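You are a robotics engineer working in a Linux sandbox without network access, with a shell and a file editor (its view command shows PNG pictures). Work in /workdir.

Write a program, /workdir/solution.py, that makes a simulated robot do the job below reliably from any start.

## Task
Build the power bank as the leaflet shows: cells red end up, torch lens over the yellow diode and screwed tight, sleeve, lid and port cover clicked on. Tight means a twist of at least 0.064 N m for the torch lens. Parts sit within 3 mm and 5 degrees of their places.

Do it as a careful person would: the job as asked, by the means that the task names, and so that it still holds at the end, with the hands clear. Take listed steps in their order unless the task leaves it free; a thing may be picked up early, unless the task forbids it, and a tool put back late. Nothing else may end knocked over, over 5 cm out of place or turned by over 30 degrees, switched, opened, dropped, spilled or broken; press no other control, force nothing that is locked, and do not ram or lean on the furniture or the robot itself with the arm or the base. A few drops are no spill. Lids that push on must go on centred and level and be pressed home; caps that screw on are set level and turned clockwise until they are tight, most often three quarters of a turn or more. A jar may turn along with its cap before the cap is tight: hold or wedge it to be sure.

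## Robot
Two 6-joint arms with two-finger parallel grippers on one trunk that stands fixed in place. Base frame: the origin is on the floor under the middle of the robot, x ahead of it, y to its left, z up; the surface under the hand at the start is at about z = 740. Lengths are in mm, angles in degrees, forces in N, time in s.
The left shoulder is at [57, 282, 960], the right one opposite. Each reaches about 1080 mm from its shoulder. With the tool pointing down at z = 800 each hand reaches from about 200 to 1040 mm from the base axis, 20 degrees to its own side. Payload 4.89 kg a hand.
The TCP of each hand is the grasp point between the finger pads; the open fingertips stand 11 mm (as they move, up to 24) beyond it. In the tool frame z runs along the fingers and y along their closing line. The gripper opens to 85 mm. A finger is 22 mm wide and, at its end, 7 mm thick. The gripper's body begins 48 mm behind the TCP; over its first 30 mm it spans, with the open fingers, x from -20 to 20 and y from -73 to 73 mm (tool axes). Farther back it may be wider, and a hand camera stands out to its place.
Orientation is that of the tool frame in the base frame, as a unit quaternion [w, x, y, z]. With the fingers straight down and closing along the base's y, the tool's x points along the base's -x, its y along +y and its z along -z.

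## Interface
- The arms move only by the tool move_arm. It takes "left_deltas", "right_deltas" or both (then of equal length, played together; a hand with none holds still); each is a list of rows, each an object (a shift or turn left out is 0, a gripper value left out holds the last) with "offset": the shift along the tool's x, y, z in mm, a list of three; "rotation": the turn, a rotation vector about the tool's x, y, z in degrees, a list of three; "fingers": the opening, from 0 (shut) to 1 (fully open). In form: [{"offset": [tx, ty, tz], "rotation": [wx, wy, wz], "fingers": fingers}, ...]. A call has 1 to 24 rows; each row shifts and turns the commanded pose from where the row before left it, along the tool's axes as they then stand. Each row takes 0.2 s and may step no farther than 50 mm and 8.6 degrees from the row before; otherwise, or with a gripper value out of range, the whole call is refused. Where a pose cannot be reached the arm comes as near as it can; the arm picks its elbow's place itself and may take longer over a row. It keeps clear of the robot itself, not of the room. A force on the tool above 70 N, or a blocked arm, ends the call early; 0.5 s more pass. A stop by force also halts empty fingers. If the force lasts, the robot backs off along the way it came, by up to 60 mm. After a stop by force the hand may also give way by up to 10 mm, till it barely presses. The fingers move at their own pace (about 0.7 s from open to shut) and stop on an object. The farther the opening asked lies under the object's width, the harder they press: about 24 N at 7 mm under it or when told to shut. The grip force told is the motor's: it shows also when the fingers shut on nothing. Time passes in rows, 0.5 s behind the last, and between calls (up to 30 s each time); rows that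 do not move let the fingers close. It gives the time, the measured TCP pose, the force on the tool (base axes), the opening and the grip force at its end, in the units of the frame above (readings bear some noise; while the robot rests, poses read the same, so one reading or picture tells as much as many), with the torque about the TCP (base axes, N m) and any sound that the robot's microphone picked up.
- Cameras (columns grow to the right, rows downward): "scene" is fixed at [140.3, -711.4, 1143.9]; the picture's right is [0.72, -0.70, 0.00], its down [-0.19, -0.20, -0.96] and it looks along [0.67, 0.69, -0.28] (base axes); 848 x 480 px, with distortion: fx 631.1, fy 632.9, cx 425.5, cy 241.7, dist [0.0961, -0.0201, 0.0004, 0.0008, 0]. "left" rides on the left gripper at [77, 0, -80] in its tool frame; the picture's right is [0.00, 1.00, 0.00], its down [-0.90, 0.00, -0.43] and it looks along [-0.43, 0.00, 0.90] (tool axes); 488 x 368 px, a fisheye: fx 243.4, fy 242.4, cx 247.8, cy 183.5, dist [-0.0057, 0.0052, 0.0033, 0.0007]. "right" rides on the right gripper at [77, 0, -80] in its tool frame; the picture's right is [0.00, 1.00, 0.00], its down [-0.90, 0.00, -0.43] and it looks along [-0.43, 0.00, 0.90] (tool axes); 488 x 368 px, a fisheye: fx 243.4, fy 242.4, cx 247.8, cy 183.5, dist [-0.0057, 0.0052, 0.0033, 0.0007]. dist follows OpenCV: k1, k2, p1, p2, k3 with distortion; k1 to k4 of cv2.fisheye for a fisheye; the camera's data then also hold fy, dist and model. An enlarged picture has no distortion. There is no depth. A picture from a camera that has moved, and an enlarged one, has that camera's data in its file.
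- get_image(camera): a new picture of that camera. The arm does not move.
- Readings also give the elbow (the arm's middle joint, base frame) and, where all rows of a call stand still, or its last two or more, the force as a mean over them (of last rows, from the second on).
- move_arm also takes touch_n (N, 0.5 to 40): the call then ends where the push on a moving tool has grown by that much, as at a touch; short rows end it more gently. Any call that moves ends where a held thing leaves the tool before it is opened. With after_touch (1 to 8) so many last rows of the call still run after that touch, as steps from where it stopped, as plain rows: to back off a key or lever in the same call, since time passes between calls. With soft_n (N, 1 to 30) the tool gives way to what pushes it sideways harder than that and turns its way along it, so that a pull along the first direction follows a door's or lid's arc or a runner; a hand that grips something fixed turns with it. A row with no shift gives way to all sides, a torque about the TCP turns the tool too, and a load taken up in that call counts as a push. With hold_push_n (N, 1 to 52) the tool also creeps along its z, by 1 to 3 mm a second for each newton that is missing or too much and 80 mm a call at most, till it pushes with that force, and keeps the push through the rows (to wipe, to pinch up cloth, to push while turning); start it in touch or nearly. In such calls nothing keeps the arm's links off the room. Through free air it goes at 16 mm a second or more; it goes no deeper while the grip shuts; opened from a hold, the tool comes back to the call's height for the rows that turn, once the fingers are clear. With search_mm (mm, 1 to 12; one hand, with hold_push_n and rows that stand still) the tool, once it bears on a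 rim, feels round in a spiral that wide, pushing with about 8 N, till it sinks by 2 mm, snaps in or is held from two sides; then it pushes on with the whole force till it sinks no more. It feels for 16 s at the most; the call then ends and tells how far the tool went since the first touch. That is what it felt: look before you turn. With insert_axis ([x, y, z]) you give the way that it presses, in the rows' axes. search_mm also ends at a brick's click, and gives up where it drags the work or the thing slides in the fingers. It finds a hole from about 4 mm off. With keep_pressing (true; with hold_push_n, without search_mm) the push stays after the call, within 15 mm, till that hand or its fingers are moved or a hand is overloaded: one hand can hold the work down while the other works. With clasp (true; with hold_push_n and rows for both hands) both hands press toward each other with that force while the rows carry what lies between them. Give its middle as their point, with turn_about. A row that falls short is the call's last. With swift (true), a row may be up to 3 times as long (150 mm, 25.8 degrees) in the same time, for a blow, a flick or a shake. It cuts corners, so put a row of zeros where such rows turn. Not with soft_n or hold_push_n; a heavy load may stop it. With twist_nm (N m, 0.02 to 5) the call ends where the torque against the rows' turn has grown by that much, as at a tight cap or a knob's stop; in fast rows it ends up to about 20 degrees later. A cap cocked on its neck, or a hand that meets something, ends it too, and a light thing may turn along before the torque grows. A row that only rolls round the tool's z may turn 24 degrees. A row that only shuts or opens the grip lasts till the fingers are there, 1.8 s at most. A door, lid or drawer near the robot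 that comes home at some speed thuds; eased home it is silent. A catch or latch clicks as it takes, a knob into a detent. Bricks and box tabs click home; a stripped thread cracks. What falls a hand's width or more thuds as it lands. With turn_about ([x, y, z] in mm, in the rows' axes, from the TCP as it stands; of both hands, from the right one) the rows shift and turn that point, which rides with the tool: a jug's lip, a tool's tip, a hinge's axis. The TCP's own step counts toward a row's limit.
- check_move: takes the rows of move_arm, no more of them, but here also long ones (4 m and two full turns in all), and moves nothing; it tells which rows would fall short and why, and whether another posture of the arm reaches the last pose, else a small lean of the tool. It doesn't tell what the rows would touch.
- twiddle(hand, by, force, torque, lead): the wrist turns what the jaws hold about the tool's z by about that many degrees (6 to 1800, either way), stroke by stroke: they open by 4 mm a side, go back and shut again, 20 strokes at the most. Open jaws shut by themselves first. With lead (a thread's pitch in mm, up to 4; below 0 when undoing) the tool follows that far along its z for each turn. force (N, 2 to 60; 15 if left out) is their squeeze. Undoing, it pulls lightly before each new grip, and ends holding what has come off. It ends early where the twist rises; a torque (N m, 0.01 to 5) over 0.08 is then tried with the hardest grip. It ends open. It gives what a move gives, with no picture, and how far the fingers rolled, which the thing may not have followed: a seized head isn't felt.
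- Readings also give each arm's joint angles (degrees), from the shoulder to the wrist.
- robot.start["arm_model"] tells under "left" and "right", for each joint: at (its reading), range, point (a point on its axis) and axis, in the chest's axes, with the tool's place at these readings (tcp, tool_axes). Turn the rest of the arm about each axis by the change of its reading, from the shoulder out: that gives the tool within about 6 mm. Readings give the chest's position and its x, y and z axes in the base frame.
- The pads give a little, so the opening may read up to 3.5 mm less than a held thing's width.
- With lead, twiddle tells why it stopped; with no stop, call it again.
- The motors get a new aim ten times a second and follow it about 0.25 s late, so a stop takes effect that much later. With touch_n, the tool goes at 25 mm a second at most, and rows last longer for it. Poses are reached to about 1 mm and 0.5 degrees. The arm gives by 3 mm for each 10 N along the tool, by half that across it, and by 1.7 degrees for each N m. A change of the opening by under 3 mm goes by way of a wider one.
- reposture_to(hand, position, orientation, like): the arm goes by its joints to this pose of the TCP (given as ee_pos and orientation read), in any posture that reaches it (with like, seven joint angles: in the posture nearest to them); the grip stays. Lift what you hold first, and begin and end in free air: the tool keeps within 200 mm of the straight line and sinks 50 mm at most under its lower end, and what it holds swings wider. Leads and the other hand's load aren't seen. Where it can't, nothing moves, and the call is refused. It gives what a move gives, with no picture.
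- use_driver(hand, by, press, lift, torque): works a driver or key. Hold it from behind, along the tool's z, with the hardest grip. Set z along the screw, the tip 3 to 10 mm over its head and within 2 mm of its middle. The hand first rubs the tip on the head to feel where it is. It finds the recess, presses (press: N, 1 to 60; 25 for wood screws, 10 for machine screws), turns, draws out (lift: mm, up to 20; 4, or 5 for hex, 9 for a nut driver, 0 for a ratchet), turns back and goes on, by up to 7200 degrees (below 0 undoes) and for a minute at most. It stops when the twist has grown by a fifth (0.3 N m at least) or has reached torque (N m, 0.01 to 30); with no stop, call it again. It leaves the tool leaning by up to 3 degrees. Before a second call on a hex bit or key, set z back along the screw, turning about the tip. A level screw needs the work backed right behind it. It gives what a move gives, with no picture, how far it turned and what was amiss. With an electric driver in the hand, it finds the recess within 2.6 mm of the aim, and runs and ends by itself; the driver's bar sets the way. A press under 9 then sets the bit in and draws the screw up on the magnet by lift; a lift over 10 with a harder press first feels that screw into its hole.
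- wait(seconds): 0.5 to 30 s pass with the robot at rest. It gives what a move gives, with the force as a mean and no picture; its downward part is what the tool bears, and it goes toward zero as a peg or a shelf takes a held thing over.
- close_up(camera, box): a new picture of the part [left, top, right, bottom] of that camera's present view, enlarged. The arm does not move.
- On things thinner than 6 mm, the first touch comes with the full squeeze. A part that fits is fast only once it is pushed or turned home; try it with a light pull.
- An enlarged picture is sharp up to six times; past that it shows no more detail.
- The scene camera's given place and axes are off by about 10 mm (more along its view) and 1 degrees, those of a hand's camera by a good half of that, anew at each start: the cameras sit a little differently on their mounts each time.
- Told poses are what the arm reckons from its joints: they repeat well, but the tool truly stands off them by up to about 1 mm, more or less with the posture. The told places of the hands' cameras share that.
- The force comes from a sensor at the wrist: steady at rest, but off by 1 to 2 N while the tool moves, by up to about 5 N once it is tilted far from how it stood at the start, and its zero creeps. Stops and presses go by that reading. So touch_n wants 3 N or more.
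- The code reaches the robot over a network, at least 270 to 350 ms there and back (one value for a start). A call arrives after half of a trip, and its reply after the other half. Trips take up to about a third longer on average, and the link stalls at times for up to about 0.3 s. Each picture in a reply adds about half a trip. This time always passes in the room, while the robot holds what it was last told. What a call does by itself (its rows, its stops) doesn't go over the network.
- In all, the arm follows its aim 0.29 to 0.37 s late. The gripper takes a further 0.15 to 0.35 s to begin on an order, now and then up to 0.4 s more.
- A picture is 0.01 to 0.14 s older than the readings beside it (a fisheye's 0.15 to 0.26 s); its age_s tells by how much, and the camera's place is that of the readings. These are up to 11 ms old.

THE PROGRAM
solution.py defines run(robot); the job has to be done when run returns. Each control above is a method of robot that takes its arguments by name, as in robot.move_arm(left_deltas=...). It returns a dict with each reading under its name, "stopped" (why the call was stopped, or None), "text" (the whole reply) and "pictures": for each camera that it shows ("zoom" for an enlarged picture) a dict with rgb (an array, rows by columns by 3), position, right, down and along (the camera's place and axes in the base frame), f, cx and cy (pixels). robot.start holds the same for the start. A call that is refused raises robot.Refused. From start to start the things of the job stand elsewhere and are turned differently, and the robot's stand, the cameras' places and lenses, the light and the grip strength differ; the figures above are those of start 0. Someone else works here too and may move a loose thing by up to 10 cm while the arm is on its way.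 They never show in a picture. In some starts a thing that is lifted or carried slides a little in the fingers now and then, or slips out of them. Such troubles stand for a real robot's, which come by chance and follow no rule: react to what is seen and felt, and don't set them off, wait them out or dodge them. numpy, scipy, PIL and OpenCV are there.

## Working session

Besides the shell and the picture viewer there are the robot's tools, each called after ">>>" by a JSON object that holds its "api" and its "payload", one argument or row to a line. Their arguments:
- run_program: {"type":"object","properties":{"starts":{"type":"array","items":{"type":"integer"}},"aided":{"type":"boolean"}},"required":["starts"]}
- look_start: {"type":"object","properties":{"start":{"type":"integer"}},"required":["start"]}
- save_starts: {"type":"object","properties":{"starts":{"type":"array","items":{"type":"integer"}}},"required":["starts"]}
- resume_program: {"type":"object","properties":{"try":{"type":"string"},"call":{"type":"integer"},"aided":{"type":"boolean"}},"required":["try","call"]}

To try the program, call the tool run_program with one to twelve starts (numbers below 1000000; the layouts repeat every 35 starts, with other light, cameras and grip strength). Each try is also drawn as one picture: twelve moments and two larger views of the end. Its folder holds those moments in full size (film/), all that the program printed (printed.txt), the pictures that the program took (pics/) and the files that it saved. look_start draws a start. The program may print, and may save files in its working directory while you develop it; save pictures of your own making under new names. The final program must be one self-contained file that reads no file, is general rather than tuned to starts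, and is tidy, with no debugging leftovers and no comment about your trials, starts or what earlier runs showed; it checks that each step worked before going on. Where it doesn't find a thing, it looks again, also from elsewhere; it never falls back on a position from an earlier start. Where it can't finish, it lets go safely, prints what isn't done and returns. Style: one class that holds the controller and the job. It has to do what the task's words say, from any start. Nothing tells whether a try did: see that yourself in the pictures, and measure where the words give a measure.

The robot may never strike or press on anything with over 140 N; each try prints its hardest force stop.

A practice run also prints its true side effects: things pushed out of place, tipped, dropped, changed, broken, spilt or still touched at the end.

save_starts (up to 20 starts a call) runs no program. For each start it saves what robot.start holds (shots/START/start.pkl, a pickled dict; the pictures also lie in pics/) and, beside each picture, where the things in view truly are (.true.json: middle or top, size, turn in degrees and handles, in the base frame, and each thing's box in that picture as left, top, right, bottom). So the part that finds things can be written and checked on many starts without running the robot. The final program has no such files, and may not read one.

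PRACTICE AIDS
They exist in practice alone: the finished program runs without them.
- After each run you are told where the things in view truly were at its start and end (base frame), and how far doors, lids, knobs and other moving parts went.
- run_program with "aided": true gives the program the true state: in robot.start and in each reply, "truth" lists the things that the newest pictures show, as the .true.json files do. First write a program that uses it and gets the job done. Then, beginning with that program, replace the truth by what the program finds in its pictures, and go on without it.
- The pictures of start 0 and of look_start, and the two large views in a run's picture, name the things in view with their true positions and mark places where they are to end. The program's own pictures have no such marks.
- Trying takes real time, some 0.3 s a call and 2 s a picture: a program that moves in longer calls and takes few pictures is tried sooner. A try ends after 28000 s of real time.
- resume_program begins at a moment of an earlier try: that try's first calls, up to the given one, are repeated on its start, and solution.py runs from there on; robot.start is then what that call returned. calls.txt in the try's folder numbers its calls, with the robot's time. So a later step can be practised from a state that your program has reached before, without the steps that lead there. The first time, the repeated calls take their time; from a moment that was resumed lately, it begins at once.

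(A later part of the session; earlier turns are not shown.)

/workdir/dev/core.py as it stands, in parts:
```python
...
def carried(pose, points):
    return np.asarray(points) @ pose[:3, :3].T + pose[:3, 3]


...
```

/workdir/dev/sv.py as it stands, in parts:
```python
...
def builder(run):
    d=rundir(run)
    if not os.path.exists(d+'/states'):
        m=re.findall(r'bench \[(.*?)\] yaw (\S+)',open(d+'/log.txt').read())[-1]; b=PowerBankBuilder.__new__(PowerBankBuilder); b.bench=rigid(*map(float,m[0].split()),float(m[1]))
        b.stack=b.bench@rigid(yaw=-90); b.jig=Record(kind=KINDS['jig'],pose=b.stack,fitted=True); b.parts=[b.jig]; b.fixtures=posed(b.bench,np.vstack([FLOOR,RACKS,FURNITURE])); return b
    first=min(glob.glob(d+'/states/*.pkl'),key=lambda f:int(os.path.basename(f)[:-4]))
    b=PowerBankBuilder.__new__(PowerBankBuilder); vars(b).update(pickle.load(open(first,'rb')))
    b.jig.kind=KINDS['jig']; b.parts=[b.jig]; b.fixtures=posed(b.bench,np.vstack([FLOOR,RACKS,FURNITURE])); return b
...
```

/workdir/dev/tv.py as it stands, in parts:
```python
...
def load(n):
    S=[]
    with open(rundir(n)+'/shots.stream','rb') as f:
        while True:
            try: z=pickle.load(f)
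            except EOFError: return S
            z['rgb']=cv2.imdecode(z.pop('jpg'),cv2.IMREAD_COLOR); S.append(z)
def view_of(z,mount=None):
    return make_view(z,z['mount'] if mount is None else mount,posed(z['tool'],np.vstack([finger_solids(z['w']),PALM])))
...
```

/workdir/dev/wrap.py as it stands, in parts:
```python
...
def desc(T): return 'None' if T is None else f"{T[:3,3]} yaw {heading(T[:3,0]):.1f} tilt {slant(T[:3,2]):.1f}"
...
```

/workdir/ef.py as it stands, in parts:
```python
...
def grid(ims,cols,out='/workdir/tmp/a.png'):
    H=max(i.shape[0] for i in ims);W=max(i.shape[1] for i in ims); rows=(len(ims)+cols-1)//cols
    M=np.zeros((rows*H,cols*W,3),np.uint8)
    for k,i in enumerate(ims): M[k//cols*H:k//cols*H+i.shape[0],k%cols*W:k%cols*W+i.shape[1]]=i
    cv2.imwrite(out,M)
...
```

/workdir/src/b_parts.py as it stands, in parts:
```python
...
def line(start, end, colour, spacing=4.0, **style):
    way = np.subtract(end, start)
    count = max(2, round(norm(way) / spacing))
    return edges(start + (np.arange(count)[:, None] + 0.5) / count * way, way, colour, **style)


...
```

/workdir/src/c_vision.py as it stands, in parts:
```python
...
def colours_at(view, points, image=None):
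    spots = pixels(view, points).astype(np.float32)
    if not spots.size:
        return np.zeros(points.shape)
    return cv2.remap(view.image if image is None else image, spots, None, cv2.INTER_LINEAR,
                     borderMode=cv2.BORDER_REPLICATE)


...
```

View /workdir/tmp/a.png

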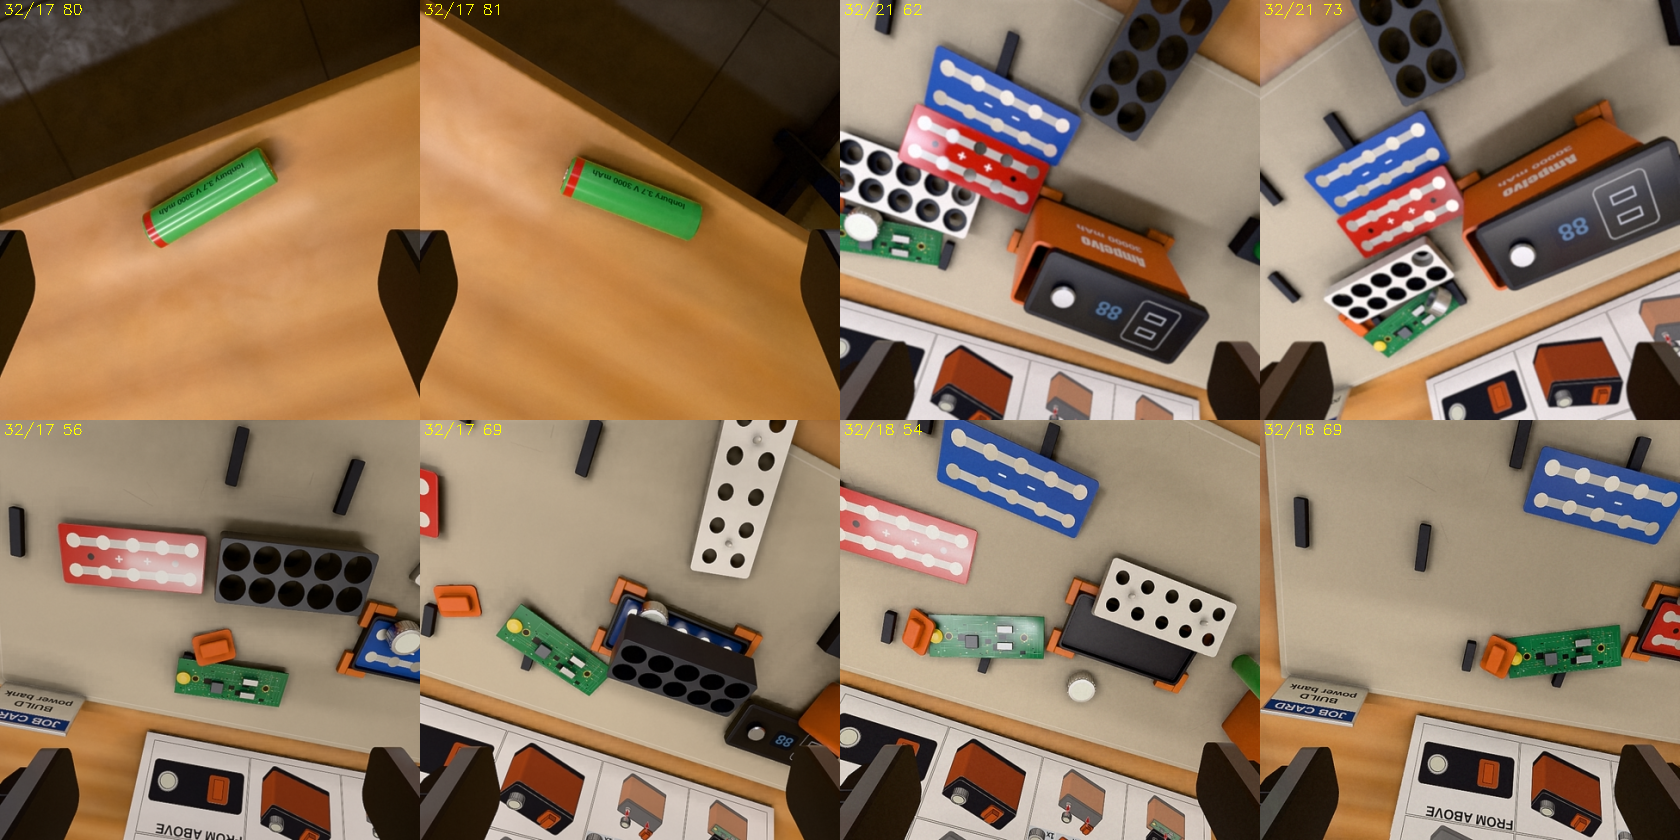

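```bash
cd /workdir/dev; python - <<'E'
from sv import *
def ortho(run,n,c,half,z,k=3):
    S=load(run); b=builder(run); v=view_of(S[n]); t=np.arange(-half,half,1/k)
    G=carried(b.bench,np.dstack([*np.meshgrid(c[0]+t,c[1]-t),np.full((len(t),)*2,z)]))
    im=np.ascontiguousarray(colours_at(v,G,S[n]['rgb'])[...,::-1]).astype(np.uint8)
    for g in range(-600,600,20):
        x=int((g-c[0]+half)*k); y=int((c[1]-g+half)*k)
        cv2.line(im,(x,0),(x,8),(0,0,255),1); cv2.putText(im,str(g),(x-12,22),0,.35,(0,0,255),1); cv2.line(im,(0,y),(8,y),(0,0,255),1); cv2.putText(im,str(g),(10,y+4),0,.35,(0,0,255),1)
    return im
grid([ortho('32/17',56,(-20,-210),140,8),ortho('32/18',69,(-20,-230),140,8),ortho('32/17',80,(-410,300),70,-8,6),ortho('32/17',81,(-410,300),70,-8,6)],2)
print(desc(builder('32/17').bench))
E
```

```text
[863.35 -45.32 748.  ] yaw -0.1 tilt 0.0
```

View /workdir/tmp/a.png

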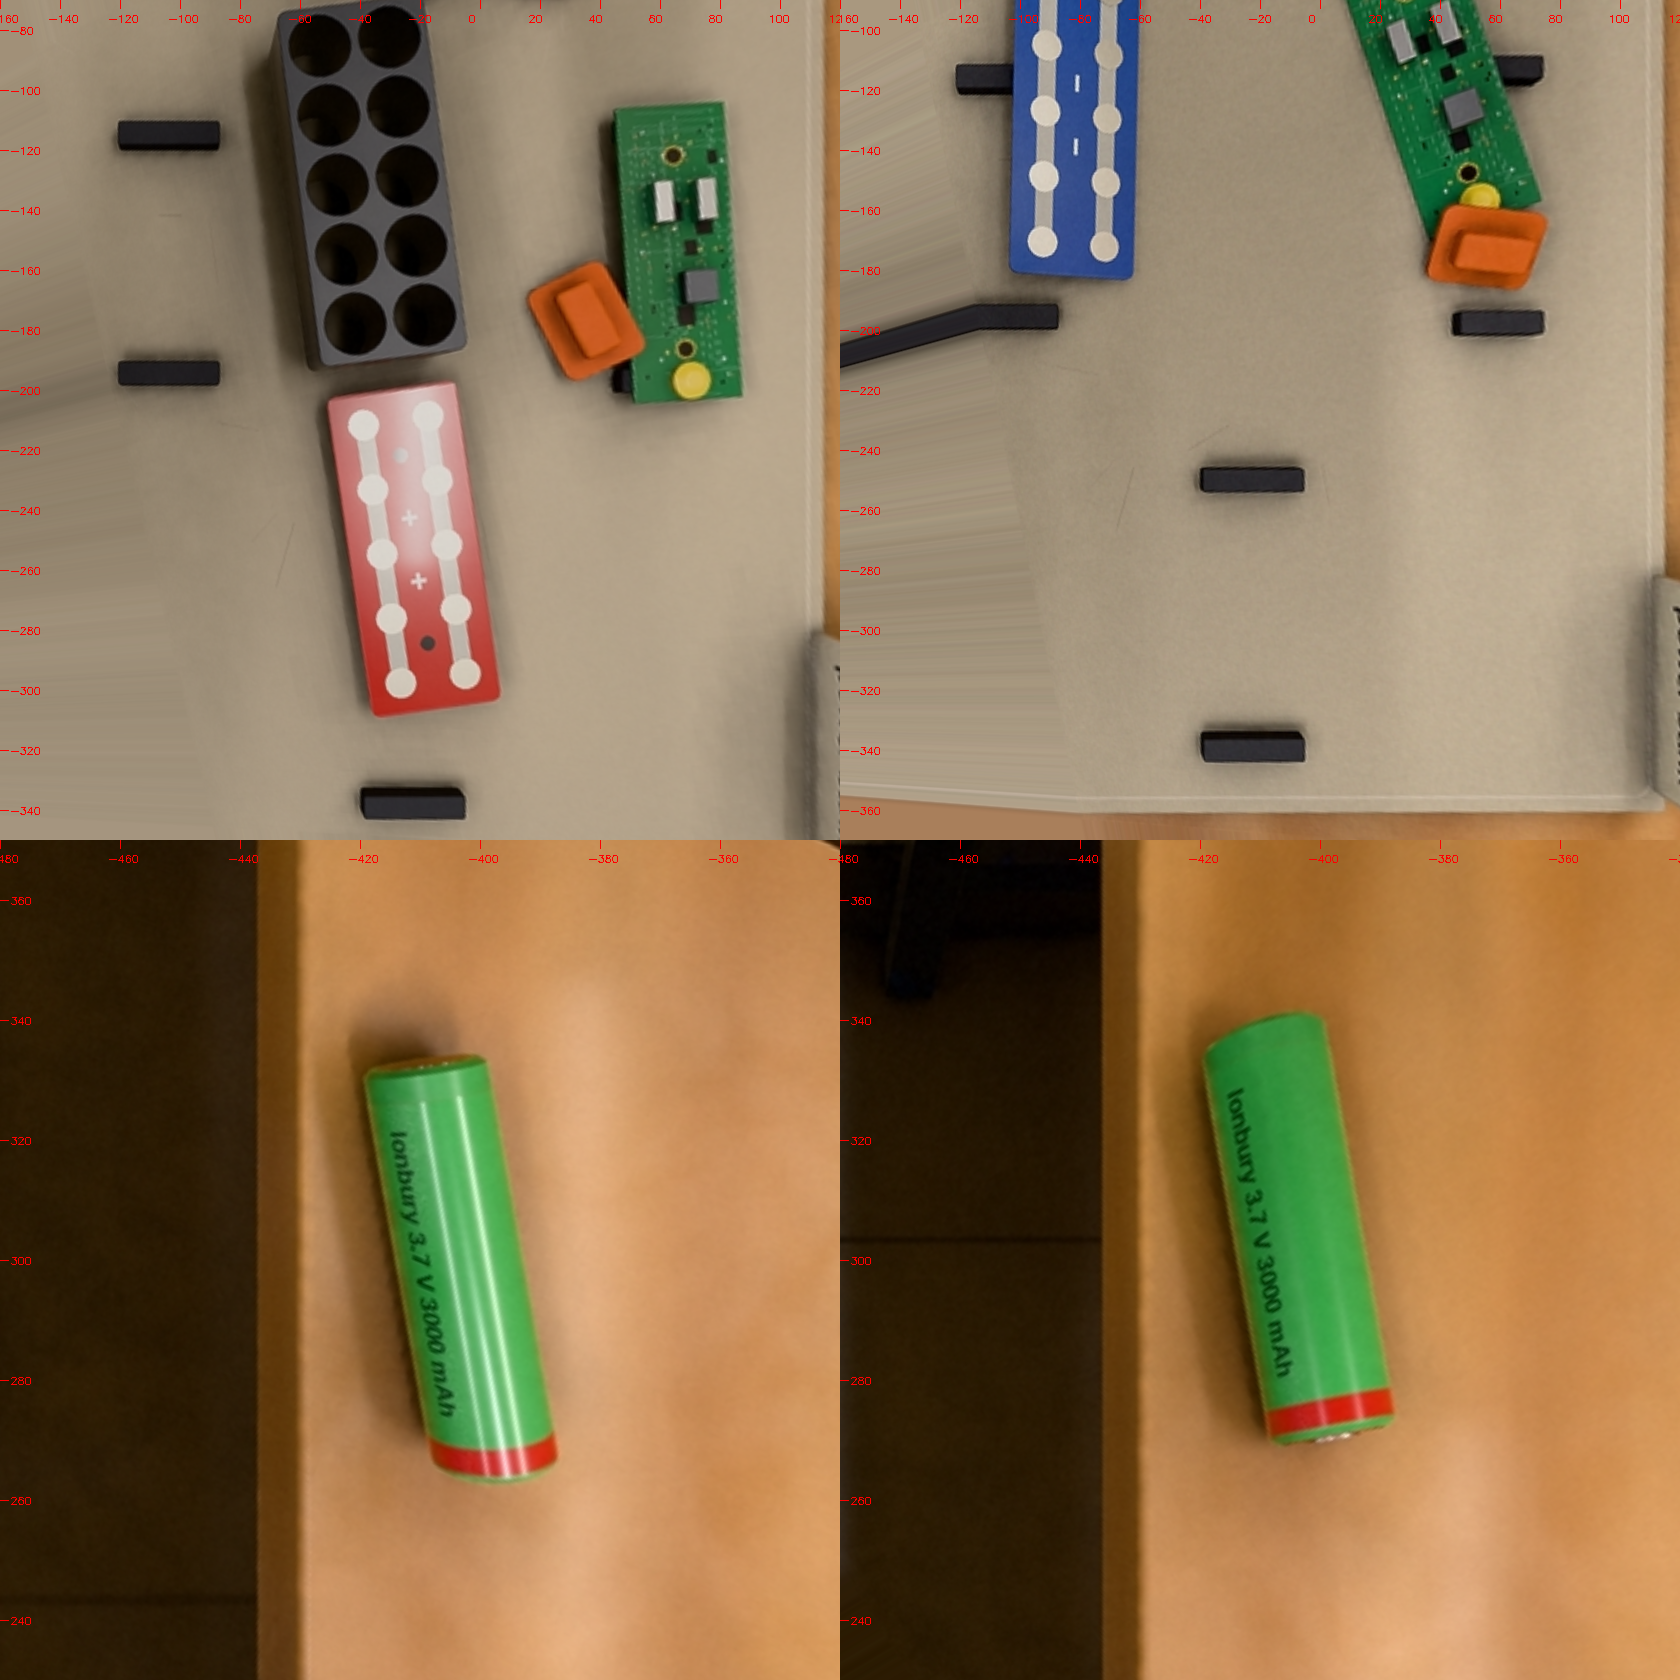

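```bash
cd /workdir; tail -n 12 runs/032_start9/printed.txt | cut -c1-400; ls runs/032_start9/film | head -20; tail -3 runs/032_start9/calls.txt | cut -c1-300; grep -h "left the tool" runs/0[23][0-9]*/log.txt | cut -c1-220 | head -30
```

```text
(test drop circuit board 6 )
(test drop plus plate 8 )
(test drop minus plate 11 )
(test drop shallow holder 8 )
(test drop deep holder 13 )
(test drop port cover 10 )
(test drop shallow holder 10 )
(test drop cell 6 )
(test drop cell 3 )
(test drop cell 8 )
(test drop cell 3 )
calls 263 pics 92 real s 694 cpu 55
00_0s.png
01_31s.png
02_58s.png
03_88s.png
04_149s.png
05_194s.png
06_228s.png
07_294s.png
08_371s.png
09_465s.png
10_579s.png
11_700s.png
261 694.5 s close_up
262 699.6 s move_arm
263 699.9 s close_up
237 t594/483 l travel n15 at [911.5, 223.1, 908.5] F [0.7, 0.0, -2.2] Tz -0.02 w 0.0 stopped in row 8 (left hand): the held thing left the tool; the commanded pose is now the measured one 
245 t597/541 r travel n19 at [605.4, 156.8, 909.6] F [-1.5, 2.3, 1.6] Tz 0.0 w 0.0 stopped in row 9 (right hand): the held thing left the tool; the commanded pose is now the measured one 
139 t359/370 l travel n14 at [765.7, 186.0, 905.5] F [-0.6, 0.9, 0.0] Tz -0.01 w 0.0 stopped in row 9 (left hand): the held thing left the tool; the commanded pose is now the measured one 
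118 t306/327 r travel n13 at [759.0, 108.7, 906.7] F [-0.7, 2.1, 1.7] Tz 0.0 w 0.0 stopped in row 8 (right hand): the held thing left the tool; the commanded pose is now the measured one 
314 t755/649 r travel n15 at [875.6, -89.1, 907.2] F [0.8, 0.7, 0.1] Tz 0.02 w 0.0 stopped in row 15 (right hand): the held thing left the tool; the commanded pose is now the measured one 
59 t165/205 r travel n12 at [767.8, -188.1, 853.0] F [-0.4, 0.5, 0.3] Tz -0.02 w 5.3 stopped in row 7 (right hand): the held thing left the tool; the commanded pose is now the measured one 
112 t282/300 r travel n12 at [836.6, 38.9, 909.1] F [-1.0, 0.7, 1.7] Tz -0.02 w 0.0 stopped in row 10 (right hand): the held thing left the tool; the commanded pose is now the measured one 
511 t1140/1724 l travel n13 at [813.6, 174.0, 904.8] F [-0.3, -0.7, 0.6] Tz 0.01 w 0.0 stopped in row 8 (left hand): the held thing left the tool; the commanded pose is now the measured one 
196 t545/553 r travel n8 at [646.2, -312.3, 865.2] F [0.1, 0.1, -0.3] Tz 0.01 w 0.0 stopped in row 7 (right hand): the held thing left the tool; the commanded pose is now the measured one 
```

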